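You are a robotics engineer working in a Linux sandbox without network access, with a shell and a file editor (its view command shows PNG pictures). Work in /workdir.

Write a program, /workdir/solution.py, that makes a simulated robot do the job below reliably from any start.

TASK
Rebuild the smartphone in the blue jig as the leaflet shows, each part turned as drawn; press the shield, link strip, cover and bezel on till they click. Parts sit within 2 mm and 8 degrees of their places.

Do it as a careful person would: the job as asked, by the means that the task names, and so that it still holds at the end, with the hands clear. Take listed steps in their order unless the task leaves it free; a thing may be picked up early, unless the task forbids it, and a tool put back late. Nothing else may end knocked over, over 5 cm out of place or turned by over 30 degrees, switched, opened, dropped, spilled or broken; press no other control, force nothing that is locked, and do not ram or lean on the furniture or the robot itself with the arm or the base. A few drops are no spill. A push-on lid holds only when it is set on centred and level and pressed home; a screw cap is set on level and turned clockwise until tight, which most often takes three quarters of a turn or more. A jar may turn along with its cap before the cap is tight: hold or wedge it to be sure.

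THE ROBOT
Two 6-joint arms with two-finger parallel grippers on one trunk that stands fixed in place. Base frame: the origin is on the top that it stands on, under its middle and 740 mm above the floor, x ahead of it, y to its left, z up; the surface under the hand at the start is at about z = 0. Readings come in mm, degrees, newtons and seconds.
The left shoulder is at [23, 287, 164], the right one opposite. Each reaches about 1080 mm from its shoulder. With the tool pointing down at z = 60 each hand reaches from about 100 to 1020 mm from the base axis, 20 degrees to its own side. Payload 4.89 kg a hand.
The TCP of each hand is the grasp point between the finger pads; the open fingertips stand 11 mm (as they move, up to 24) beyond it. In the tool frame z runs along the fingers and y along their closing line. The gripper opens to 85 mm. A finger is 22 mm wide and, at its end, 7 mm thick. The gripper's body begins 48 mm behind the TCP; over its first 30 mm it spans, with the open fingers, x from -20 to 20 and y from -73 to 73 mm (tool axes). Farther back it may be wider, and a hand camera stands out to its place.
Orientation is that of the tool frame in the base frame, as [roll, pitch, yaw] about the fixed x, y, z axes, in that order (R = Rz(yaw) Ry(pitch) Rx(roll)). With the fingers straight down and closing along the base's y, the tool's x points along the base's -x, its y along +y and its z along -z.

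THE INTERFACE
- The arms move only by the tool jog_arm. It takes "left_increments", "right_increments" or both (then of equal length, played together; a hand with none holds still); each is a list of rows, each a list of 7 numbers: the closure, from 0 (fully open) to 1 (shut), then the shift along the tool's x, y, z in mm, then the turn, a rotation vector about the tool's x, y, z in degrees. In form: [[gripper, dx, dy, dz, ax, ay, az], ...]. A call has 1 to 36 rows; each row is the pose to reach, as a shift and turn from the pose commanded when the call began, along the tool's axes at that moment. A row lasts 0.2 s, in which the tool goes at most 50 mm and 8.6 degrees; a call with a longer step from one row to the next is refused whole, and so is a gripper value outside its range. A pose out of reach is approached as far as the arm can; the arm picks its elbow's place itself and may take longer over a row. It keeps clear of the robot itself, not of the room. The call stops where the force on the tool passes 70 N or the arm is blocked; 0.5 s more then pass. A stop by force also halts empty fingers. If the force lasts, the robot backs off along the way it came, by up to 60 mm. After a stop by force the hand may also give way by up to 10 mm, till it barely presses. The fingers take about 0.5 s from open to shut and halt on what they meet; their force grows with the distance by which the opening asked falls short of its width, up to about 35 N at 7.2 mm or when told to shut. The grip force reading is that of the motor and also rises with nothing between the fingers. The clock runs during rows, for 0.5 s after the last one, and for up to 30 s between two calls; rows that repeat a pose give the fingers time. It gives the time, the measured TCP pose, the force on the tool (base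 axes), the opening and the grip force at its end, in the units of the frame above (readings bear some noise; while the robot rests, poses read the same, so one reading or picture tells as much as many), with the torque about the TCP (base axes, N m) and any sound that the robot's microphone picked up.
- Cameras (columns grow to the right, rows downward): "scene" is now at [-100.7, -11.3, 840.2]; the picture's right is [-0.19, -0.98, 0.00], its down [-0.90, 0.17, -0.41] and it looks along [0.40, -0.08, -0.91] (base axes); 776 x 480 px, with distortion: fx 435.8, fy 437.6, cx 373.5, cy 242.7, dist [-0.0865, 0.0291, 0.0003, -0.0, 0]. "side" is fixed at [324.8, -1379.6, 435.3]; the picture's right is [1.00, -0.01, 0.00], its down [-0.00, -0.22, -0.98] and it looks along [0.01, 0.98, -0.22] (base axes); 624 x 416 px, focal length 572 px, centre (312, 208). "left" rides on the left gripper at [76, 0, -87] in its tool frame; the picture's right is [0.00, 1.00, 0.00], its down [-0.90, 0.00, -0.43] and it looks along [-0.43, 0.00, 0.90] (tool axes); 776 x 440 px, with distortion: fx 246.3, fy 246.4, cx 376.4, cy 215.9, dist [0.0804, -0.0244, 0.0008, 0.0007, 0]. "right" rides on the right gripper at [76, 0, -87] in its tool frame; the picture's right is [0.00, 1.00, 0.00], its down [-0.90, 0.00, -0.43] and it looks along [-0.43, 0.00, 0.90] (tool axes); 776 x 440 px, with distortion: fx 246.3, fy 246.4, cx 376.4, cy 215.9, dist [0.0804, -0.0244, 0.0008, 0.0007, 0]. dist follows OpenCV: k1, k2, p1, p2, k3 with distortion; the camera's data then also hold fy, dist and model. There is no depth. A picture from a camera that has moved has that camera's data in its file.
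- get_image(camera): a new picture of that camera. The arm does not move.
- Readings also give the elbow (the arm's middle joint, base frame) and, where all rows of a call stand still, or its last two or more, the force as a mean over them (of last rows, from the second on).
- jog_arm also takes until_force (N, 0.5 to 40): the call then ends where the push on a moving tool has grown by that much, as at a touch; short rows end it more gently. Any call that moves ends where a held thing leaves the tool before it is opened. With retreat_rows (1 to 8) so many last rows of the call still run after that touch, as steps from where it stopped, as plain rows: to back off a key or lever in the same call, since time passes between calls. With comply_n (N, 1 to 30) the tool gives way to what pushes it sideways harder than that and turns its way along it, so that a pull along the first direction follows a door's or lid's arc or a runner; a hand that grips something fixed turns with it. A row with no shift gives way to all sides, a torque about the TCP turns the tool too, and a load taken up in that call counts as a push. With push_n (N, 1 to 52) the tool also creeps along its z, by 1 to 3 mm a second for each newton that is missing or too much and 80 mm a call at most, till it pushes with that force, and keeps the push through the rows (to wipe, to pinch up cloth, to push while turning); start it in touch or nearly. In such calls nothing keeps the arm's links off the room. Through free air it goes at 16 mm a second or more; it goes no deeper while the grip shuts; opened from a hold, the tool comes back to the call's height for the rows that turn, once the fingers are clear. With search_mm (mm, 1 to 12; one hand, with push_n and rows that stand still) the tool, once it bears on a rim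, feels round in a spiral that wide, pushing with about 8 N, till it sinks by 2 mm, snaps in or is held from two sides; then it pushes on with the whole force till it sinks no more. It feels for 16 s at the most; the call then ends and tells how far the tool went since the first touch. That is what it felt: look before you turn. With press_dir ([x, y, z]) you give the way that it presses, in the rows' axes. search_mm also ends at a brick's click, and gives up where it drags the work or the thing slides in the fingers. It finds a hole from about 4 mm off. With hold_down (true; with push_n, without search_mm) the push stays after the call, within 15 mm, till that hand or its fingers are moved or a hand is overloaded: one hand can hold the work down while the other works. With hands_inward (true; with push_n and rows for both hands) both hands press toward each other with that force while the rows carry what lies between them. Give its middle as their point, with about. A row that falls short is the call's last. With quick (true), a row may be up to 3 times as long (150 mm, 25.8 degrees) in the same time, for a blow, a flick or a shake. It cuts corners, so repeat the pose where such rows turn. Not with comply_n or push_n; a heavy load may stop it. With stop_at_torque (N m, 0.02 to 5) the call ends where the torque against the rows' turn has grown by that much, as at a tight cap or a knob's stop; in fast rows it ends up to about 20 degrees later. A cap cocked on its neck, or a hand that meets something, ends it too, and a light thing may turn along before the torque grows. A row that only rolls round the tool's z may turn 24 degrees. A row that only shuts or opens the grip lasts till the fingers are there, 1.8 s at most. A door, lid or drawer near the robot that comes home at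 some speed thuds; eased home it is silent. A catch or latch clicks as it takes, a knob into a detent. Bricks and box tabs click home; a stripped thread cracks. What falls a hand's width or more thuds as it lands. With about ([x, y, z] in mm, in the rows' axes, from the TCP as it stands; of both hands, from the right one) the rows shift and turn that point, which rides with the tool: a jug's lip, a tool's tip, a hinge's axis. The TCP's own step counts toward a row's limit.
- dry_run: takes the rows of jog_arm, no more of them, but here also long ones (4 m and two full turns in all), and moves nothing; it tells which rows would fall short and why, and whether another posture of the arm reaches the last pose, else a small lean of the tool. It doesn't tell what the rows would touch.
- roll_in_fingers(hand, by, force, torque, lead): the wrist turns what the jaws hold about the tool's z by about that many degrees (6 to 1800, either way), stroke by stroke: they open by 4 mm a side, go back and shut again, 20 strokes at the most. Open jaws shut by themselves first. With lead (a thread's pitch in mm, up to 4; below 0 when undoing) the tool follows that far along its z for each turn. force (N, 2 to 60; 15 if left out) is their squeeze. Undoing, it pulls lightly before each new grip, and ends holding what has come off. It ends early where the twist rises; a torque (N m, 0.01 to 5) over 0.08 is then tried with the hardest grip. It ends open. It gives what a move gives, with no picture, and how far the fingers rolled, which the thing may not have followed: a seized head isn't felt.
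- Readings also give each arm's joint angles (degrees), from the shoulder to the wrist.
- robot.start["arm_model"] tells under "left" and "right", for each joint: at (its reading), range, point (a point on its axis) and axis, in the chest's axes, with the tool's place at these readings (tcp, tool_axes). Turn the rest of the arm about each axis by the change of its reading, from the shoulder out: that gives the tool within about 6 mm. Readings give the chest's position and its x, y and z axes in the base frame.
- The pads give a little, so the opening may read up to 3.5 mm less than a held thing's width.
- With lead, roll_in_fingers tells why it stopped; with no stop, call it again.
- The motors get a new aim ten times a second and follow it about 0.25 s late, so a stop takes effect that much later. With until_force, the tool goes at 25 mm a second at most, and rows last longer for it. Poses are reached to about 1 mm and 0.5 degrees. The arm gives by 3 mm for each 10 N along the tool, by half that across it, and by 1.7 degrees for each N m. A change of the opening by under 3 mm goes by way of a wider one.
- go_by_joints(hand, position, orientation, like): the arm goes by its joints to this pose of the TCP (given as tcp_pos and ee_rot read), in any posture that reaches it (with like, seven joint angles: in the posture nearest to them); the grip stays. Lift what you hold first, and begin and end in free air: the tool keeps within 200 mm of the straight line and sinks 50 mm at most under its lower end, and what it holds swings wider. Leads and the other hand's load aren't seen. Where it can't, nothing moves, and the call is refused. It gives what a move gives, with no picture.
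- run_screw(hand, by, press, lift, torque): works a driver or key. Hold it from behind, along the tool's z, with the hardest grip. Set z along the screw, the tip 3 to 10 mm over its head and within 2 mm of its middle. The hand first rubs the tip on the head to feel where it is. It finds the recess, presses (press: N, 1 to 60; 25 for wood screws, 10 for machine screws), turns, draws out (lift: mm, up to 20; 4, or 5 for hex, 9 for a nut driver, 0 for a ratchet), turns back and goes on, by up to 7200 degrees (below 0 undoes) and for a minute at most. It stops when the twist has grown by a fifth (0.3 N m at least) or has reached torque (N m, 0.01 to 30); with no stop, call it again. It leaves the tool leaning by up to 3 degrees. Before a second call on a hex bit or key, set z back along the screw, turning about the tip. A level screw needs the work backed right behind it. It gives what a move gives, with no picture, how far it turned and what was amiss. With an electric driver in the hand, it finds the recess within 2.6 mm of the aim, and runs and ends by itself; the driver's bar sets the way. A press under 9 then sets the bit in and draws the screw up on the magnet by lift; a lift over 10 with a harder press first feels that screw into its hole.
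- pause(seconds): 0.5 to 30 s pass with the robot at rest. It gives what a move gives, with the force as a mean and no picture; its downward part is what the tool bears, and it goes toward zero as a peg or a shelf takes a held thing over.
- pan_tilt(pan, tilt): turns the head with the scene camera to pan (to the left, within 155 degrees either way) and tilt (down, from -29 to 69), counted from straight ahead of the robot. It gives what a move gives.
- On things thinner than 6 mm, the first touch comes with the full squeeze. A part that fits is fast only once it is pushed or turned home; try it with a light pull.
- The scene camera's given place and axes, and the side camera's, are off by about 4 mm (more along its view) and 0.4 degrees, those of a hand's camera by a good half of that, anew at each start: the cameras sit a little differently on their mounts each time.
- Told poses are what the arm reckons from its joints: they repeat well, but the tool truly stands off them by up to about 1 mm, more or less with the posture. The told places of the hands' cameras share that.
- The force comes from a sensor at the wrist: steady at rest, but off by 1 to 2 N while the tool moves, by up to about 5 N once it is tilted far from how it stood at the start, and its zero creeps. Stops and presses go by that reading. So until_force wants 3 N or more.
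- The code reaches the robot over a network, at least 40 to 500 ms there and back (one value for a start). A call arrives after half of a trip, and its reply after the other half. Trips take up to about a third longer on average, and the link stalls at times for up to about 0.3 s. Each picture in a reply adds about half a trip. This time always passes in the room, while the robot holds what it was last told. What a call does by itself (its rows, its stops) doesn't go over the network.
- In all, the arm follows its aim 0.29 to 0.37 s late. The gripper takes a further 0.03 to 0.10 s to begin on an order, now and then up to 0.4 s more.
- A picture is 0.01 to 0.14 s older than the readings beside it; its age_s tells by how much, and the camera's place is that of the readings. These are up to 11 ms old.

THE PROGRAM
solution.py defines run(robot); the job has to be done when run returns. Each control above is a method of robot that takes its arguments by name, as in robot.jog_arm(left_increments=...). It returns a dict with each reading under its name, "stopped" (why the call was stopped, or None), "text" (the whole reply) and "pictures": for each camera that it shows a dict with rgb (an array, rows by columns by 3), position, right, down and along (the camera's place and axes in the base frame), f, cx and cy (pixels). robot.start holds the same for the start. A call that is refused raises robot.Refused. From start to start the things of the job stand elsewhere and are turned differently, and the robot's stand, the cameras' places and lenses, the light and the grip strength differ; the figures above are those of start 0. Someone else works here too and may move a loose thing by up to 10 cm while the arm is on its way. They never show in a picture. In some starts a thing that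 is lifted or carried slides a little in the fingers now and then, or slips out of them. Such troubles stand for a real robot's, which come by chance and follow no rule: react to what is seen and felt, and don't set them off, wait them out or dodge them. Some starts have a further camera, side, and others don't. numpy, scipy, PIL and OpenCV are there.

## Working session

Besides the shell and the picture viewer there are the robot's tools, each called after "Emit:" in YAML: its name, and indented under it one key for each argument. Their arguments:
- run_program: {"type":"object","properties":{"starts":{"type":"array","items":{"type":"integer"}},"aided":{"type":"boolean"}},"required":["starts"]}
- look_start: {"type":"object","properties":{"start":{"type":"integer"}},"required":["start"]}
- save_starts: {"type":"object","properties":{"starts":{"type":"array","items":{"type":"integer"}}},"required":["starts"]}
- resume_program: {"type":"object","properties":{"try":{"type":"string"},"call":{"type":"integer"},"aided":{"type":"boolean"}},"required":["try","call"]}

Start 0 reads:
t: 0.0
left_tcp_pos: [541.0, 148.3, 312.8]
left_ee_rot: [-180.0, 0.0, -179.9]
left_force: [0.0, 0.0, 0.0]
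left_torque: [0.0, 0.0, 0.0]
left_width: 85.1
left_gripper_force: 0.0
left_joint angles: [15.4, 6.1, 0.0, 88.5, 94.7, 90.0, 15.5]
left_elbow: [101.9, 401.0, 586.9]
right_tcp_pos: [657.2, -444.3, 276.8]
right_ee_rot: [-180.0, 0.0, -180.0]
right_force: [0.0, 0.0, 0.0]
right_torque: [0.0, 0.0, 0.0]
right_width: 85.1
right_gripper_force: 0.1
right_joint angles: [-15.3, 12.9, 0.0, 85.8, 98.7, 90.0, -15.3]
right_elbow: [153.0, -438.0, 578.0]
chest position: [0.1, -0.1, 164.0]
chest axes: [[1.0, 0.0004, 0.0], [-0.0004, 1.0, 0.0], [0.0, 0.0, 1.0]]
head pan, tilt: [-10.8, 65.7]
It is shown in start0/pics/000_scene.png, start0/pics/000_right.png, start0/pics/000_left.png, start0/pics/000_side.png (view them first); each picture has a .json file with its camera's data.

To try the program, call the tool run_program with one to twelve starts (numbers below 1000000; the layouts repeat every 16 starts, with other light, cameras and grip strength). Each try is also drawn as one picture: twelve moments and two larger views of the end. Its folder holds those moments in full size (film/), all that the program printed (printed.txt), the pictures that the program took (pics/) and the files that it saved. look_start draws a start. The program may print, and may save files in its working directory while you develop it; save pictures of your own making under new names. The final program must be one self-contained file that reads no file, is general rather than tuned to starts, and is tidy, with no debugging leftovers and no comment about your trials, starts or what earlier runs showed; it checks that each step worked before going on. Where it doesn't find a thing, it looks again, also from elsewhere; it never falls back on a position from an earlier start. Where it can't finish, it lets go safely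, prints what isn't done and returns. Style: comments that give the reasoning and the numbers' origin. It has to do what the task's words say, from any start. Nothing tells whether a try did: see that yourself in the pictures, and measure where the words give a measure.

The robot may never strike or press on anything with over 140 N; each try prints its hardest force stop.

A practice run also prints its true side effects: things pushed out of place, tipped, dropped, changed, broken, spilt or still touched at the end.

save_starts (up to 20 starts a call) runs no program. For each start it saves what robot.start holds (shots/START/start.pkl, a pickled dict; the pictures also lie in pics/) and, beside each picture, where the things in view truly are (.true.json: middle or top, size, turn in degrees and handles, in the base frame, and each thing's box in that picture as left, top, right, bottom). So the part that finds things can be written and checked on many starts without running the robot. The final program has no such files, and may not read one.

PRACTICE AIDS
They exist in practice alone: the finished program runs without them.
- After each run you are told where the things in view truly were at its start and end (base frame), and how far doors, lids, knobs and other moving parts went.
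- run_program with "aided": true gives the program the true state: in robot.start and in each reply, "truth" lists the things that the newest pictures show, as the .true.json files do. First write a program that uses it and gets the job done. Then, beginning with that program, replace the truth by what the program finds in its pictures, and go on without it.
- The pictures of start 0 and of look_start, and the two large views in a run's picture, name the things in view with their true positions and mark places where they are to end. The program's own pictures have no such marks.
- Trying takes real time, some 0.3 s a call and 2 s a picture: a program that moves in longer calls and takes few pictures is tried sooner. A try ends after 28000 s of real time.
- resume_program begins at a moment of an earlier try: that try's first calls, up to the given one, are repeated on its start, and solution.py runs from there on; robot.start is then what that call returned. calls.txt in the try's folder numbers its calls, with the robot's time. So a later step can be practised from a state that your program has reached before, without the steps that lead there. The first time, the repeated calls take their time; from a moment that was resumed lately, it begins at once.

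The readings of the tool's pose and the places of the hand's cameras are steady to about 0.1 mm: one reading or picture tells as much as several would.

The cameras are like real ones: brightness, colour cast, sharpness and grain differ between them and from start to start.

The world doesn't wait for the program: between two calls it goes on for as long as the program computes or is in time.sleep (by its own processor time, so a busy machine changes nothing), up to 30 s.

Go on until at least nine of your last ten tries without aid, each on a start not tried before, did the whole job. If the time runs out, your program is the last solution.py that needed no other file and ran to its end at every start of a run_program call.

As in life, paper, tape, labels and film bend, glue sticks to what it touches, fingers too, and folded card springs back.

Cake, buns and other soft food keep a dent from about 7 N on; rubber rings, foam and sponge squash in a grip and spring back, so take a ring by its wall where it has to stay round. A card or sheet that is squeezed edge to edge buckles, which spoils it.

```bash
cd /workdir; ls -laR . | head -50; for f in start0/pics/*.json; do echo $f; cat $f; echo; done; nproc; python3 -c "import cv2, scipy, numpy; print(cv2.__version__, scipy.__version__, numpy.__version__)"
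```

```text
.:
total 16
drwxr-xr-x  4 agent agent 4096 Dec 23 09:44 .
drwxr-xr-x 22 root  root  4096 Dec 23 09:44 ..
drwxr-xr-x  2 agent agent 4096 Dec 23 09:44 pics
drwxr-xr-x  3 agent agent 4096 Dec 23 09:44 start0

./pics:
total 8
drwxr-xr-x 2 agent agent 4096 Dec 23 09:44 .
drwxr-xr-x 4 agent agent 4096 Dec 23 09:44 ..

./start0:
total 12
drwxr-xr-x 3 agent agent 4096 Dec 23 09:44 .
drwxr-xr-x 4 agent agent 4096 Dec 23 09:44 ..
drwxr-xr-x 2 agent agent 4096 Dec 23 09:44 pics

./start0/pics:
total 1828
drwxr-xr-x 2 agent agent   4096 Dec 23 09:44 .
drwxr-xr-x 3 agent agent   4096 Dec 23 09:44 ..
-rw-r--r-- 1 agent agent    267 Jan  1  1970 000_left.json
-rw-r--r-- 1 agent agent 471989 Jan  1  1970 000_left.png
-rw-r--r-- 1 agent agent    273 Jan  1  1970 000_right.json
-rw-r--r-- 1 agent agent 485884 Jan  1  1970 000_right.png
-rw-r--r-- 1 agent agent    272 Jan  1  1970 000_scene.json
-rw-r--r-- 1 agent agent 504636 Jan  1  1970 000_scene.png
-rw-r--r-- 1 agent agent    194 Jan  1  1970 000_side.json
-rw-r--r-- 1 agent agent 373456 Jan  1  1970 000_side.png
start0/pics/000_left.json
{"position": [464.9, 149.2, 399.7], "right": [-0.0003, 1.0, -0.0016], "down": [0.902, 0.0009, 0.432], "along": [0.432, -0.0014, -0.902], "f": 246.3, "cx": 376.4, "cy": 215.9, "fy": 246.4, "dist": [0.0804, -0.0244, 0.0008, 0.0007, 0], "model": "radial", "age_s": 0.03}
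start0/pics/000_right.json
{"position": [582.5, -444.5, 364.1], "right": [0.0017, 1.0, -0.0009], "down": [0.9017, -0.0012, 0.4323], "along": [0.4323, -0.0016, -0.9017], "f": 246.3, "cx": 376.4, "cy": 215.9, "fy": 246.4, "dist": [0.0804, -0.0244, 0.0008, 0.0007, 0], "model": "radial", "age_s": 0.041}
start0/pics/000_scene.json
{"position": [-100.7, -11.3, 840.2], "right": [-0.187, -0.9824, 0.0], "down": [-0.8954, 0.1704, -0.4114], "along": [0.4041, -0.0769, -0.9115], "f": 435.8, "cx": 373.5, "cy": 242.7, "fy": 437.6, "dist": [-0.0865, 0.0291, 0.0003, -0.0, 0], "model": "radial", "age_s": 0.048}
start0/pics/000_side.json
{"position": [324.8, -1379.6, 435.3], "right": [1.0, -0.0067, 0.0], "down": [-0.0015, -0.2201, -0.9755], "along": [0.0066, 0.9755, -0.2201], "f": 571.5, "cx": 312.0, "cy": 208.0, "age_s": 0.029}
2
4.12.0 1.16.1 2.3.5
```

View /workdir/start0/pics/000_scene.png

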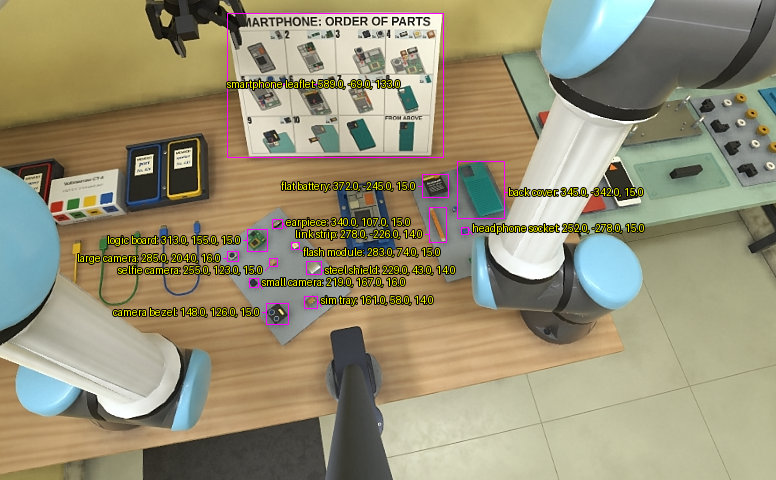

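View /workdir/start0/pics/000_right.png

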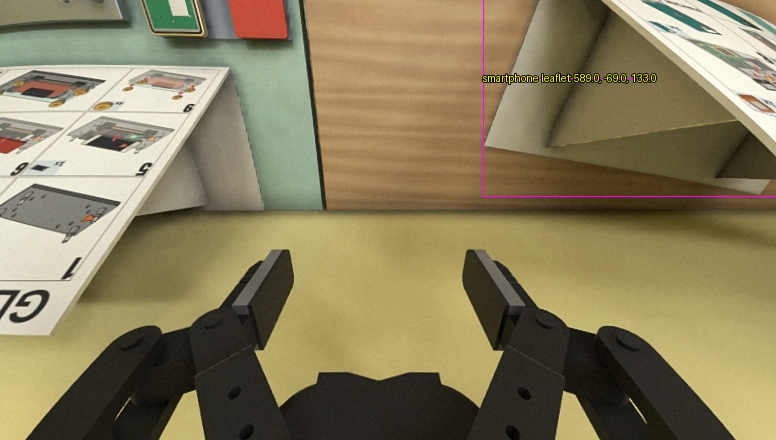

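View /workdir/start0/pics/000_left.png

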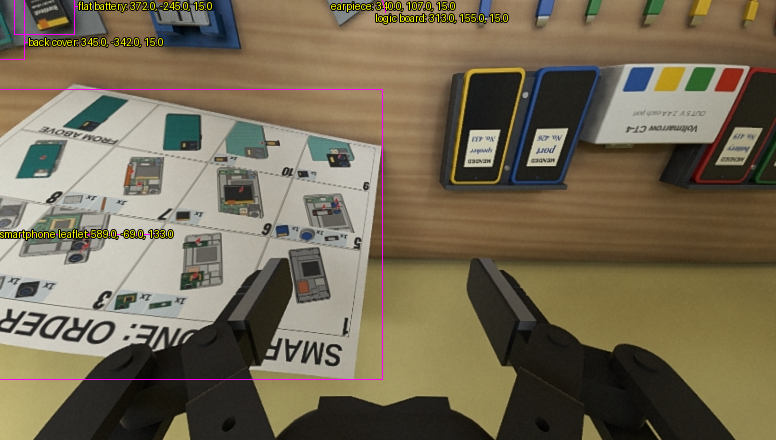

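View /workdir/start0/pics/000_side.png

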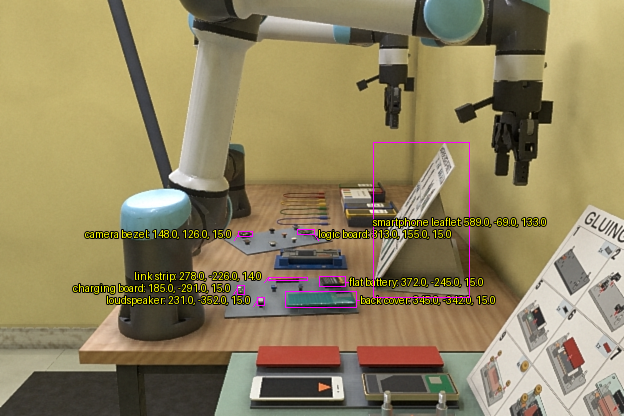

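Emit:
save_starts:
  starts: [0,1,2,3,4,5,6,7,8,9,10,11,12,13,14,15]

```text
shots/0: start.pkl, pics/000_scene.true.json, pics/000_right.true.json, pics/000_left.true.json, pics/000_side.true.json
shots/1: start.pkl, pics/000_scene.true.json, pics/000_right.true.json, pics/000_left.true.json, pics/000_side.true.json
shots/2: start.pkl, pics/000_scene.true.json, pics/000_right.true.json, pics/000_left.true.json, pics/000_side.true.json
shots/3: start.pkl, pics/000_scene.true.json, pics/000_right.true.json, pics/000_left.true.json, pics/000_side.true.json
shots/4: start.pkl, pics/000_scene.true.json, pics/000_right.true.json, pics/000_left.true.json, pics/000_side.true.json
shots/5: start.pkl, pics/000_scene.true.json, pics/000_right.true.json, pics/000_left.true.json, pics/000_side.true.json
shots/6: start.pkl, pics/000_scene.true.json, pics/000_right.true.json, pics/000_left.true.json, pics/000_side.true.json
shots/7: start.pkl, pics/000_scene.true.json, pics/000_right.true.json, pics/000_left.true.json, pics/000_side.true.json
shots/8: start.pkl, pics/000_scene.true.json, pics/000_right.true.json, pics/000_left.true.json, pics/000_side.true.json
shots/9: start.pkl, pics/000_scene.true.json, pics/000_right.true.json, pics/000_left.true.json, pics/000_side.true.json
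shots/10: start.pkl, pics/000_scene.true.json, pics/000_right.true.json, pics/000_left.true.json, pics/000_side.true.json
shots/11: start.pkl, pics/000_scene.true.json, pics/000_right.true.json, pics/000_left.true.json, pics/000_side.true.json
shots/12: start.pkl, pics/000_scene.true.json, pics/000_right.true.json, pics/000_left.true.json, pics/000_side.true.json
shots/13: start.pkl, pics/000_scene.true.json, pics/000_right.true.json, pics/000_left.true.json, pics/000_side.true.json
shots/14: start.pkl, pics/000_scene.true.json, pics/000_right.true.json, pics/000_left.true.json, pics/000_side.true.json
shots/15: start.pkl, pics/000_scene.true.json, pics/000_right.true.json, pics/000_left.true.json, pics/000_side.true.json
```

```bash
cd /workdir; ls shots/0 shots/0/pics; cat shots/0/pics/000_scene.true.json; echo; cat shots/0/pics/000_side.true.json; python3 -c "
import pickle
d=pickle.load(open('shots/0/start.pkl','rb'))
for k,v in d.items():
    if k=='pictures':
        for c,p in v.items(): print(c,{a:(b if a!='rgb' else b.shape) for a,b in p.items()})
    else: print(k,':',v)
"
```

```text
shots/0:
pics
start.pkl

shots/0/pics:
000_left.json
000_left.png
000_left.true.json
000_right.json
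000_right.png
000_right.true.json
000_scene.json
000_scene.png
000_scene.true.json
000_side.json
000_side.png
000_side.true.json
{"time_s": 0.0, "things": [{"name": "large camera", "centre": [285.0, 204.0, 16.0], "size": [15.0, 15.0, 6.0], "yaw": -56.0, "tilt": 0, "foot_top_z": [13.0, 19.0], "box": [227, 251, 238, 261]}, {"name": "small camera", "centre": [219.0, 167.0, 16.0], "size": [13.0, 13.0, 6.0], "yaw": -60.0, "tilt": 0, "foot_top_z": [13.0, 19.0], "box": [249, 278, 258, 287]}, {"name": "selfie camera", "centre": [255.0, 123.0, 15.0], "size": [11.0, 11.0, 4.0], "yaw": -56.0, "tilt": 0, "foot_top_z": [13.0, 17.0], "box": [269, 258, 277, 266]}, {"name": "flash module", "centre": [283.0, 74.0, 15.0], "size": [11.0, 11.0, 4.0], "yaw": -65.0, "tilt": 0, "foot_top_z": [13.0, 17.0], "box": [291, 242, 299, 249]}, {"name": "earpiece", "centre": [340.0, 107.0, 15.0], "size": [20.0, 10.0, 4.0], "yaw": -59.0, "tilt": 0, "foot_top_z": [13.0, 17.0], "box": [272, 219, 282, 228]}, {"name": "loudspeaker", "centre": [231.0, -352.0, 15.0], "size": [30.0, 12.0, 5.0], "yaw": -82.0, "tilt": 0, "foot_top_z": [13.0, 18.0]}, {"name": "headphone socket", "centre": [252.0, -278.0, 15.0], "size": [11.0, 13.0, 5.0], "yaw": -88.0, "tilt": 0, "foot_top_z": [13.0, 18.0], "box": [461, 227, 468, 234]}, {"name": "flat battery", "centre": [372.0, -245.0, 15.0], "size": [43.0, 47.0, 4.0], "yaw": -81.0, "tilt": 0, "foot_top_z": [13.0, 17.0], "box": [422, 174, 448, 197]}, {"name": "charging board", "centre": [185.0, -291.0, 15.0], "size": [41.0, 12.0, 4.0], "yaw": -84.0, "tilt": 0, "foot_top_z": [13.0, 17.0]}, {"name": "logic board", "centre": [313.0, 155.0, 15.0], "size": [34.0, 36.0, 4.0], "yaw": -56.0, "tilt": 0, "foot_top_z": [13.0, 17.0], "box": [247, 229, 267, 251]}, {"name": "sim tray", "centre":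 [161.0, 58.0, 14.0], "size": [22.0, 16.0, 3.0], "yaw": -60.0, "tilt": 0, "foot_top_z": [12.0, 16.0], "box": [304, 296, 317, 308]}, {"name": "steel shield", "centre": [229.0, 43.0, 14.0], "size": [22.0, 18.0, 3.0], "yaw": -60.0, "tilt": 0, "foot_top_z": [13.0, 16.0], "box": [306, 261, 321, 274]}, {"name": "link strip", "centre": [278.0, -226.0, 14.0], "size": [8.0, 82.0, 2.0], "yaw": -85.0, "tilt": 0, "foot_top_z": [13.0, 15.0], "box": [429, 207, 446, 242]}, {"name": "back cover", "centre": [345.0, -342.0, 15.0], "size": [60.0, 132.0, 4.0], "yaw": -85.0, "tilt": 0, "foot_top_z": [13.0, 17.0], "box": [457, 161, 504, 218]}, {"name": "camera bezel", "centre": [148.0, 126.0, 15.0], "size": [30.0, 32.0, 4.0], "yaw": -60.0, "tilt": 0, "foot_top_z": [13.0, 17.0], "box": [266, 303, 288, 324]}, {"name": "smartphone leaflet", "centre": [589.0, -69.0, 133.0], "size": [420.0, 193.0, 265.0], "yaw": -100.0, "tilt": 0, "foot_top_z": [0.0, 265.0], "box": [227, 13, 443, 157]}]}
{"time_s": 0.0, "things": [{"name": "large camera", "centre": [285.0, 204.0, 16.0], "size": [15.0, 15.0, 6.0], "yaw": -56.0, "tilt": 0, "foot_top_z": [13.0, 19.0]}, {"name": "small camera", "centre": [219.0, 167.0, 16.0], "size": [13.0, 13.0, 6.0], "yaw": -60.0, "tilt": 0, "foot_top_z": [13.0, 19.0]}, {"name": "selfie camera", "centre": [255.0, 123.0, 15.0], "size": [11.0, 11.0, 4.0], "yaw": -56.0, "tilt": 0, "foot_top_z": [13.0, 17.0]}, {"name": "flash module", "centre": [283.0, 74.0, 15.0], "size": [11.0, 11.0, 4.0], "yaw": -65.0, "tilt": 0, "foot_top_z": [13.0, 17.0]}, {"name": "earpiece", "centre": [340.0, 107.0, 15.0], "size": [20.0, 10.0, 4.0], "yaw": -59.0, "tilt": 0, "foot_top_z": [13.0, 17.0]}, {"name": "loudspeaker", "centre": [231.0, -352.0, 15.0], "size": [30.0, 12.0, 5.0], "yaw": -82.0, "tilt": 0, "foot_top_z":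 [13.0, 18.0], "box": [257, 297, 264, 305]}, {"name": "headphone socket", "centre": [252.0, -278.0, 15.0], "size": [11.0, 13.0, 5.0], "yaw": -88.0, "tilt": 0, "foot_top_z": [13.0, 18.0]}, {"name": "flat battery", "centre": [372.0, -245.0, 15.0], "size": [43.0, 47.0, 4.0], "yaw": -81.0, "tilt": 0, "foot_top_z": [13.0, 17.0], "box": [319, 276, 345, 286]}, {"name": "charging board", "centre": [185.0, -291.0, 15.0], "size": [41.0, 12.0, 4.0], "yaw": -84.0, "tilt": 0, "foot_top_z": [13.0, 17.0], "box": [237, 285, 244, 294]}, {"name": "logic board", "centre": [313.0, 155.0, 15.0], "size": [34.0, 36.0, 4.0], "yaw": -56.0, "tilt": 0, "foot_top_z": [13.0, 17.0], "box": [297, 229, 314, 234]}, {"name": "sim tray", "centre": [161.0, 58.0, 14.0], "size": [22.0, 16.0, 3.0], "yaw": -60.0, "tilt": 0, "foot_top_z": [12.0, 16.0]}, {"name": "steel shield", "centre": [229.0, 43.0, 14.0], "size": [22.0, 18.0, 3.0], "yaw": -60.0, "tilt": 0, "foot_top_z": [13.0, 16.0]}, {"name": "link strip", "centre": [278.0, -226.0, 14.0], "size": [8.0, 82.0, 2.0], "yaw": -85.0, "tilt": 0, "foot_top_z": [13.0, 15.0], "box": [268, 277, 307, 280]}, {"name": "back cover", "centre": [345.0, -342.0, 15.0], "size": [60.0, 132.0, 4.0], "yaw": -85.0, "tilt": 0, "foot_top_z": [13.0, 17.0], "box": [285, 291, 356, 307]}, {"name": "camera bezel", "centre": [148.0, 126.0, 15.0], "size": [30.0, 32.0, 4.0], "yaw": -60.0, "tilt": 0, "foot_top_z": [13.0, 17.0], "box": [238, 231, 252, 236]}, {"name": "smartphone leaflet", "centre": [589.0, -69.0, 133.0], "size": [420.0, 193.0, 265.0], "yaw": -100.0, "tilt": 0, "foot_top_z": [0.0, 265.0], "box": [373, 142, 469, 297]}]}stopped : None
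text : t: 0.0
left_tcp_pos: [541.0, 148.3, 312.8]
left_ee_rot: [-180.0, 0.0, -179.9]
left_force: [0.0, 0.0, 0.0]
left_torque: [0.0, 0.0, 0.0]
left_width: 85.1
left_gripper_force: 0.0
left_joint angles: [15.4, 6.1, 0.0, 88.5, 94.7, 90.0, 15.5]
left_elbow: [101.9, 401.0, 586.9]
right_tcp_pos: [657.2, -444.3, 276.8]
right_ee_rot: [-180.0, 0.0, -180.0]
right_force: [0.0, 0.0, 0.0]
right_torque: [0.0, 0.0, 0.0]
right_width: 85.1
right_gripper_force: 0.1
right_joint angles: [-15.3, 12.9, 0.0, 85.8, 98.7, 90.0, -15.3]
right_elbow: [153.0, -438.0, 578.0]
chest position: [0.1, -0.1, 164.0]
chest axes: [[1.0, 0.0004, 0.0], [-0.0004, 1.0, 0.0], [0.0, 0.0, 1.0]]
head pan, tilt: [-10.8, 65.7]
t : 0.0
left_tcp_pos : [541.0, 148.3, 312.8]
left_ee_rot : [-180.0, 0.0, -179.9]
left_force : [0.0, 0.0, 0.0]
left_torque : [0.0, 0.0, 0.0]
left_width : 85.1
left_gripper_force : 0.0
left_joint angles : [15.4, 6.1, 0.0, 88.5, 94.7, 90.0, 15.5]
left_elbow : [101.9, 401.0, 586.9]
right_tcp_pos : [657.2, -444.3, 276.8]
right_ee_rot : [-180.0, 0.0, -180.0]
right_force : [0.0, 0.0, 0.0]
right_torque : [0.0, 0.0, 0.0]
right_width : 85.1
right_gripper_force : 0.1
right_joint angles : [-15.3, 12.9, 0.0, 85.8, 98.7, 90.0, -15.3]
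right_elbow : [153.0, -438.0, 578.0]
chest position : [0.1, -0.1, 164.0]
chest axes : [[1.0, 0.0004, 0.0], [-0.0004, 1.0, 0.0], [0.0, 0.0, 1.0]]
head pan, tilt : [-10.8, 65.7]
scene {'position': array([-100.7,  -11.3,  840.2]), 'right': array([-0.187 , -0.9824,  0.    ]), 'down': array([-0.8954,  0.1704, -0.4114]), 'along': array([ 0.4041, -0.0769, -0.9115]), 'f': 435.8, 'cx': 373.5, 'cy': 242.7, 'fy': 437.6, 'dist': array([-0.0865,  0.0291,  0.0003, -0.    ,  0.    ]), 'model': 'radial', 'age_s': 0.048, 'rgb': (480, 776, 3)}
right {'position': array([ 582.5, -444.5,  364.1]), 'right': array([ 1.7e-03,  1.0e+00, -9.0e-04]), 'down': array([ 0.9017, -0.0012,  0.4323]), 'along': array([ 0.4323, -0.0016, -0.9017]), 'f': 246.3, 'cx': 376.4, 'cy': 215.9, 'fy': 246.4, 'dist': array([ 0.0804, -0.0244,  0.0008,  0.0007,  0.    ]), 'model': 'radial', 'age_s': 0.041, 'rgb': (440, 776, 3)}
left {'position': array([464.9, 149.2, 399.7]), 'right': array([-3.0e-04,  1.0e+00, -1.6e-03]), 'down': array([9.02e-01, 9.00e-04, 4.32e-01]), 'along': array([ 0.432 , -0.0014, -0.902 ]), 'f': 246.3, 'cx': 376.4, 'cy': 215.9, 'fy': 246.4, 'dist': array([ 0.0804, -0.0244,  0.0008,  0.0007,  0.    ]), 'model': 'radial', 'age_s': 0.03, 'rgb': (440, 776, 3)}
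side {'position': array([  324.8, -1379.6,   435.3]), 'right': array([ 1.    , -0.0067,  0.    ]), 'down': array([-0.0015, -0.2201, -0.9755]), 'along': array([ 0.0066,  0.9755, -0.2201]), 'f': 571.5, 'cx': 312.0, 'cy': 208.0, 'age_s': 0.029, 'rgb': (416, 624, 3)}
arm_model : {'left': {'at': [15.44, 6.12, 0.0, 88.52, 94.66, 89.98, 15.48], 'range': [[-170.0, 170.0], [-95.0, 112.0], [0.0, 0.0], [2.0, 164.0], [-66.0, 273.0], [-170.0, 170.0], [-175.0, 175.0]], 'point': [[60.0, 420.0, 0.0], [23.3, 287.0, 0.0], [23.3, 287.0, 0.0], [101.8, 401.2, 422.6], [478.4, 297.2, 390.9], [444.6, 174.8, 390.9], [541.1, 148.1, 291.0]], 'axis': [[0.0, 0.0, -1.0], [0.2662, 0.9639, 0.0], [0.0, 0.0, 0.0], [0.2662, 0.9639, 0.0], [-0.2662, -0.9639, 0.0], [0.9639, -0.2662, 0.0004], [-0.0003, 0.0004, 1.0]], 'slides': [False, False, False, False, False, False, False], 'tcp': [541.1, 148.1, 148.9], 'tool_axes': [[-1.0, -0.0008, -0.0003], [-0.0008, 1.0, -0.0004], [0.0003, -0.0004, -1.0]]}, 'right': {'at': [-15.33, 12.86, 0.0, 85.84, 98.75, 89.98, -15.27], 'range': [[-170.0, 170.0], [-95.0, 112.0], [0.0, 0.0], [2.0, 164.0], [-66.0, 273.0], [-170.0, 170.0], [-175.0, 175.0]], 'point': [[60.0, -420.0, 0.0], [96.5, -286.9, 0.0], [96.5, -286.9, 0.0], [153.1, -438.3, 414.4], [526.8, -540.7, 355.0], [560.4, -418.2, 355.0], [656.9, -444.6, 255.1]], 'axis': [[0.0, 0.0, 1.0], [0.2643, 0.9644, 0.0], [0.0, 0.0, 0.0], [0.2643, 0.9644, 0.0], [-0.2643, -0.9644, 0.0], [-0.9644, 0.2643, -0.0008], [0.0008, 0.0002, -1.0]], 'slides': [False, False, False, False, False, False, False], 'tcp': [657.0, -444.6, 113.1], 'tool_axes': [[-1.0, 0.0011, -0.0008], [0.0011, 1.0, 0.0002], [0.0008, 0.0002, -1.0]]}}
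```

View /workdir/shots/0/pics/000_scene.png

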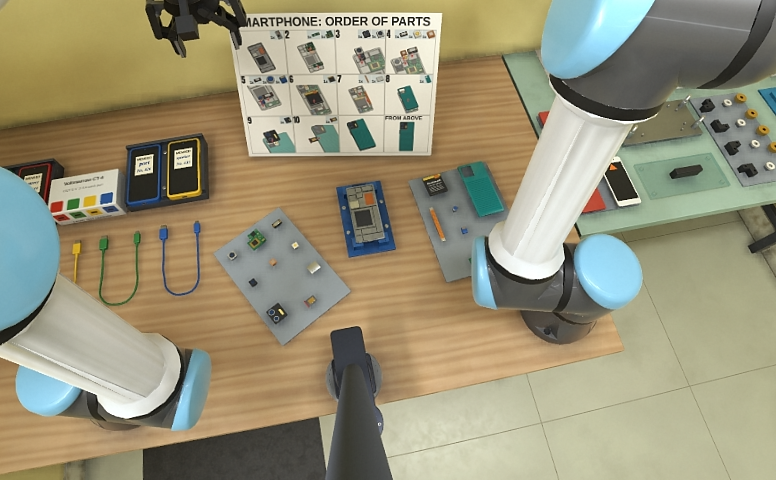

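```bash
cd /workdir; mkdir -p tmp; python3 -c "
import cv2, numpy as np, json, pickle
for g in range(4):
    ims=[cv2.imread(f'shots/{i}/pics/000_scene.png') for i in range(4*g,4*g+4)]
    m=np.vstack([np.hstack(ims[:2]),np.hstack(ims[2:])])
    cv2.imwrite(f'tmp/m{g}.png',m)
for i in range(16):
    d=pickle.load(open(f'shots/{i}/start.pkl','rb'))
    T={}
    for c in ['scene','side','left','right']:
        try:
            for t in json.load(open(f'shots/{i}/pics/000_{c}.true.json'))['things']: T[t['name']]=t
        except Exception as e: print(e)
    print('---',i,d['left_tcp_pos'],d['right_tcp_pos'],d['chest position'],d['head pan, tilt'],list(d['pictures']))
    for n,t in T.items(): print('  ',n,t['centre'],t['size'],t['yaw'],t['tilt'],t['foot_top_z'])
" > tmp/truth.txt; head -90 tmp/truth.txt; grep -- --- tmp/truth.txt
```

```text
--- 0 [541.0, 148.3, 312.8] [657.2, -444.3, 276.8] [0.1, -0.1, 164.0] [-10.8, 65.7] ['scene', 'right', 'left', 'side']
   large camera [285.0, 204.0, 16.0] [15.0, 15.0, 6.0] -56.0 0 [13.0, 19.0]
   small camera [219.0, 167.0, 16.0] [13.0, 13.0, 6.0] -60.0 0 [13.0, 19.0]
   selfie camera [255.0, 123.0, 15.0] [11.0, 11.0, 4.0] -56.0 0 [13.0, 17.0]
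   flash module [283.0, 74.0, 15.0] [11.0, 11.0, 4.0] -65.0 0 [13.0, 17.0]
   earpiece [340.0, 107.0, 15.0] [20.0, 10.0, 4.0] -59.0 0 [13.0, 17.0]
   loudspeaker [231.0, -352.0, 15.0] [30.0, 12.0, 5.0] -82.0 0 [13.0, 18.0]
   headphone socket [252.0, -278.0, 15.0] [11.0, 13.0, 5.0] -88.0 0 [13.0, 18.0]
   flat battery [372.0, -245.0, 15.0] [43.0, 47.0, 4.0] -81.0 0 [13.0, 17.0]
   charging board [185.0, -291.0, 15.0] [41.0, 12.0, 4.0] -84.0 0 [13.0, 17.0]
   logic board [313.0, 155.0, 15.0] [34.0, 36.0, 4.0] -56.0 0 [13.0, 17.0]
   sim tray [161.0, 58.0, 14.0] [22.0, 16.0, 3.0] -60.0 0 [12.0, 16.0]
   steel shield [229.0, 43.0, 14.0] [22.0, 18.0, 3.0] -60.0 0 [13.0, 16.0]
   link strip [278.0, -226.0, 14.0] [8.0, 82.0, 2.0] -85.0 0 [13.0, 15.0]
   back cover [345.0, -342.0, 15.0] [60.0, 132.0, 4.0] -85.0 0 [13.0, 17.0]
   camera bezel [148.0, 126.0, 15.0] [30.0, 32.0, 4.0] -60.0 0 [13.0, 17.0]
   smartphone leaflet [589.0, -69.0, 133.0] [420.0, 193.0, 265.0] -100.0 0 [0.0, 265.0]
--- 1 [520.3, 210.4, 349.8] [509.8, -235.1, 355.2] [-0.0, -0.0, 164.1] [-32.2, 59.2] ['scene', 'right', 'left', 'side']
   large camera [373.0, 182.0, 16.0] [15.0, 15.0, 6.0] -89.0 0 [13.0, 19.0]
   small camera [297.0, 186.0, 16.0] [13.0, 13.0, 6.0] -93.0 0 [13.0, 19.0]
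   selfie camera [304.0, 130.0, 15.0] [11.0, 11.0, 4.0] -88.0 0 [13.0, 17.0]
   flash module [301.0, 74.0, 15.0] [11.0, 11.0, 4.0] -97.0 0 [13.0, 17.0]
   earpiece [366.0, 70.0, 15.0] [20.0, 10.0, 4.0] -92.0 0 [13.0, 17.0]
   vibration motor [304.0, -237.0, 15.0] [11.0, 11.0, 4.0] -114.0 0 [13.0, 17.0]
   loudspeaker [201.0, -271.0, 15.0] [30.0, 12.0, 5.0] -110.0 0 [13.0, 18.0]
   headphone socket [255.0, -216.0, 15.0] [11.0, 13.0, 5.0] -116.0 0 [13.0, 18.0]
   flat battery [376.0, -243.0, 15.0] [43.0, 47.0, 4.0] -109.0 0 [13.0, 17.0]
   charging board [190.0, -195.0, 15.0] [41.0, 12.0, 4.0] -113.0 0 [13.0, 17.0]
   logic board [369.0, 126.0, 15.0] [34.0, 36.0, 4.0] -89.0 0 [13.0, 17.0]
   sim tray [189.0, 127.0, 14.0] [22.0, 16.0, 3.0] -93.0 0 [12.0, 16.0]
   steel shield [239.0, 77.0, 14.0] [22.0, 18.0, 3.0] -93.0 0 [13.0, 16.0]
   link strip [302.0, -182.0, 14.0] [8.0, 82.0, 2.0] -113.0 0 [13.0, 15.0]
   back cover [306.0, -316.0, 15.0] [60.0, 132.0, 4.0] -113.0 0 [13.0, 17.0]
   camera bezel [215.0, 191.0, 15.0] [30.0, 32.0, 4.0] -93.0 0 [13.0, 17.0]
--- 2 [513.0, 226.5, 267.7] [614.3, -236.6, 330.8] [0.1, 0.1, 164.1] [4.5, 70.5] ['scene', 'right', 'left', 'side']
   large camera [287.0, 188.0, 16.0] [15.0, 15.0, 6.0] -86.0 0 [13.0, 19.0]
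   small camera [211.0, 188.0, 16.0] [13.0, 13.0, 6.0] -90.0 0 [13.0, 19.0]
   selfie camera [221.0, 132.0, 15.0] [11.0, 11.0, 4.0] -85.0 0 [13.0, 17.0]
   flash module [221.0, 76.0, 15.0] [11.0, 11.0, 4.0] -94.0 0 [13.0, 17.0]
   earpiece [287.0, 76.0, 15.0] [20.0, 10.0, 4.0] -89.0 0 [13.0, 17.0]
   vibration motor [208.0, -205.0, 15.0] [11.0, 11.0, 4.0] -78.0 0 [13.0, 17.0]
   loudspeaker [144.0, -293.0, 15.0] [30.0, 12.0, 5.0] -74.0 0 [13.0, 18.0]
   headphone socket [155.0, -217.0, 15.0] [11.0, 13.0, 5.0] -81.0 0 [13.0, 18.0]
   flat battery [269.0, -169.0, 15.0] [43.0, 47.0, 4.0] -74.0 0 [13.0, 17.0]
   charging board [90.0, -238.0, 15.0] [41.0, 12.0, 4.0] -77.0 0 [13.0, 17.0]
   logic board [287.0, 132.0, 15.0] [34.0, 36.0, 4.0] -86.0 0 [13.0, 17.0]
   sim tray [107.0, 123.0, 14.0] [22.0, 16.0, 3.0] -90.0 0 [12.0, 16.0]
   steel shield [159.0, 76.0, 14.0] [22.0, 18.0, 3.0] -90.0 0 [13.0, 16.0]
   link strip [173.0, -162.0, 14.0] [8.0, 82.0, 2.0] -77.0 0 [13.0, 15.0]
   back cover [255.0, -268.0, 15.0] [60.0, 132.0, 4.0] -77.0 0 [13.0, 17.0]
   camera bezel [129.0, 188.0, 15.0] [30.0, 32.0, 4.0] -90.0 0 [13.0, 17.0]
--- 3 [589.6, 185.2, 342.2] [487.9, -277.2, 339.5] [-0.1, 0.0, 163.9] [-6.3, 66.2] ['scene', 'right', 'left', 'side']
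   large camera [346.0, 138.0, 16.0] [15.0, 15.0, 6.0] -99.0 0 [13.0, 19.0]
   small camera [272.0, 155.0, 16.0] [13.0, 13.0, 6.0] -103.0 0 [13.0, 19.0]
   selfie camera [269.0, 99.0, 15.0] [11.0, 11.0, 4.0] -98.0 0 [13.0, 17.0]
   flash module [256.0, 44.0, 15.0] [11.0, 11.0, 4.0] -107.0 0 [13.0, 17.0]
   earpiece [320.0, 29.0, 15.0] [20.0, 10.0, 4.0] -102.0 0 [13.0, 17.0]
   vibration motor [299.0, -267.0, 15.0] [11.0, 11.0, 4.0] -99.0 0 [13.0, 17.0]
   loudspeaker [208.0, -327.0, 15.0] [30.0, 12.0, 5.0] -95.0 0 [13.0, 18.0]
   headphone socket [246.0, -260.0, 15.0] [11.0, 13.0, 5.0] -101.0 0 [13.0, 18.0]
   flat battery [370.0, -255.0, 15.0] [43.0, 47.0, 4.0] -94.0 0 [13.0, 17.0]
   charging board [177.0, -256.0, 15.0] [41.0, 12.0, 4.0] -98.0 0 [13.0, 17.0]
   logic board [333.0, 84.0, 15.0] [34.0, 36.0, 4.0] -99.0 0 [13.0, 17.0]
   sim tray [156.0, 115.0, 14.0] [22.0, 16.0, 3.0] -103.0 0 [12.0, 16.0]
   steel shield [196.0, 58.0, 14.0] [22.0, 18.0, 3.0] -103.0 0 [13.0, 16.0]
   link strip [282.0, -214.0, 14.0] [8.0, 82.0, 2.0] -98.0 0 [13.0, 15.0]
   back cover [321.0, -343.0, 15.0] [60.0, 132.0, 4.0] -98.0 0 [13.0, 17.0]
   camera bezel [192.0, 174.0, 15.0] [30.0, 32.0, 4.0] -103.0 0 [13.0, 17.0]
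--- 4 [489.6, 274.1, 253.3] [581.5, -153.3, 280.5] [0.2, 0.0, 164.2] [-24.9, 66.1] ['scene', 'right', 'left', 'side']
   large camera [277.0, 226.0, 16.0] [15.0, 15.0, 6.0] -83.0 0 [13.0, 19.0]
   small camera [201.0, 223.0, 16.0] [13.0, 13.0, 6.0] -87.0 0 [13.0, 19.0]
   selfie camera [214.0, 167.0, 15.0] [11.0, 11.0, 4.0] -83.0 0 [13.0, 17.0]
   flash module [216.0, 111.0, 15.0] [11.0, 11.0, 4.0] -92.0 0 [13.0, 17.0]
   earpiece [282.0, 114.0, 15.0] [20.0, 10.0, 4.0] -87.0 0 [13.0, 17.0]
   loudspeaker [214.0, -308.0, 15.0] [30.0, 12.0, 5.0] -75.0 0 [13.0, 18.0]
   headphone socket [227.0, -232.0, 15.0] [11.0, 13.0, 5.0] -81.0 0 [13.0, 18.0]
   flat battery [342.0, -185.0, 15.0] [43.0, 47.0, 4.0] -75.0 0 [13.0, 17.0]
   charging board [162.0, -251.0, 15.0] [41.0, 12.0, 4.0] -78.0 0 [13.0, 17.0]
   logic board [280.0, 170.0, 15.0] [34.0, 36.0, 4.0] -84.0 0 [13.0, 17.0]
   sim tray [100.0, 153.0, 14.0] [22.0, 16.0, 3.0] -88.0 0 [12.0, 16.0]
   steel shield [154.0, 109.0, 14.0] [22.0, 18.0, 3.0] -88.0 0 [13.0, 16.0]
   link strip [246.0, -177.0, 14.0] [8.0, 82.0, 2.0] -78.0 0 [13.0, 15.0]
   back cover [326.0, -285.0, 15.0] [60.0, 132.0, 4.0] -78.0 0 [13.0, 17.0]
   camera bezel [119.0, 219.0, 15.0] [30.0, 32.0, 4.0] -88.0 0 [13.0, 17.0]
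   smartphone leaflet [530.0, -96.0, 133.0] [420.0, 193.0, 265.0] -88.0 0 [0.0, 265.0]
--- 5 [531.8, 177.5, 302.3] [518.8, -214.5, 271.4] [-0.1, 0.1, 164.1] [-6.4, 63.2] ['scene', 'right', 'left', 'side']
   large camera [389.0, 172.0, 16.0] [15.0, 15.0, 6.0] -84.0 0 [13.0, 19.0]
   small camera [313.0, 169.0, 16.0] [13.0, 13.0, 6.0] -88.0 0 [13.0, 19.0]
   selfie camera [325.0, 114.0, 15.0] [11.0, 11.0, 4.0] -83.0 0 [13.0, 17.0]
   flash module [327.0, 58.0, 15.0] [11.0, 11.0, 4.0] -92.0 0 [13.0, 17.0]
--- 0 [541.0, 148.3, 312.8] [657.2, -444.3, 276.8] [0.1, -0.1, 164.0] [-10.8, 65.7] ['scene', 'right', 'left', 'side']
--- 1 [520.3, 210.4, 349.8] [509.8, -235.1, 355.2] [-0.0, -0.0, 164.1] [-32.2, 59.2] ['scene', 'right', 'left', 'side']
--- 2 [513.0, 226.5, 267.7] [614.3, -236.6, 330.8] [0.1, 0.1, 164.1] [4.5, 70.5] ['scene', 'right', 'left', 'side']
--- 3 [589.6, 185.2, 342.2] [487.9, -277.2, 339.5] [-0.1, 0.0, 163.9] [-6.3, 66.2] ['scene', 'right', 'left', 'side']
--- 4 [489.6, 274.1, 253.3] [581.5, -153.3, 280.5] [0.2, 0.0, 164.2] [-24.9, 66.1] ['scene', 'right', 'left', 'side']
--- 5 [531.8, 177.5, 302.3] [518.8, -214.5, 271.4] [-0.1, 0.1, 164.1] [-6.4, 63.2] ['scene', 'right', 'left', 'side']
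--- 6 [546.8, 127.7, 266.9] [490.7, -271.3, 265.1] [-0.0, -0.2, 164.0] [-9.7, 57.5] ['scene', 'right', 'left', 'side']
--- 7 [554.7, 81.3, 321.5] [560.6, -407.9, 274.0] [0.0, 0.0, 164.0] [-12.8, 64.8] ['scene', 'right', 'left', 'side']
--- 8 [541.0, 304.6, 353.1] [512.5, -229.0, 308.7] [0.1, -0.1, 164.2] [-20.6, 64.7] ['scene', 'right', 'left', 'side']
--- 9 [529.3, 186.5, 283.3] [580.3, -261.6, 290.9] [0.0, -0.0, 164.1] [-5.7, 59.0] ['scene', 'right', 'left', 'side']
--- 10 [508.1, 239.3, 359.0] [515.6, -220.8, 349.8] [0.1, -0.0, 163.9] [-15.4, 64.4] ['scene', 'right', 'left', 'side']
--- 11 [483.9, 283.4, 259.2] [462.8, -104.4, 264.9] [-0.0, 0.0, 164.0] [8.8, 67.9] ['scene', 'right', 'left', 'side']
--- 12 [507.9, 238.4, 311.3] [524.2, -199.6, 320.0] [-0.0, 0.1, 164.0] [-29.2, 64.7] ['scene', 'right', 'left', 'side']
--- 13 [524.2, 200.3, 277.3] [490.1, -272.6, 342.7] [-0.1, -0.2, 164.0] [0.8, 61.0] ['scene', 'right', 'left', 'side']
--- 14 [506.4, 241.8, 327.6] [509.2, -235.6, 279.9] [-0.1, 0.1, 164.2] [-5.4, 64.6] ['scene', 'right', 'left', 'side']
--- 15 [514.4, 313.8, 343.5] [527.5, -190.3, 350.5] [-0.0, 0.1, 164.0] [-18.8, 60.0] ['scene', 'right', 'left', 'side']
```

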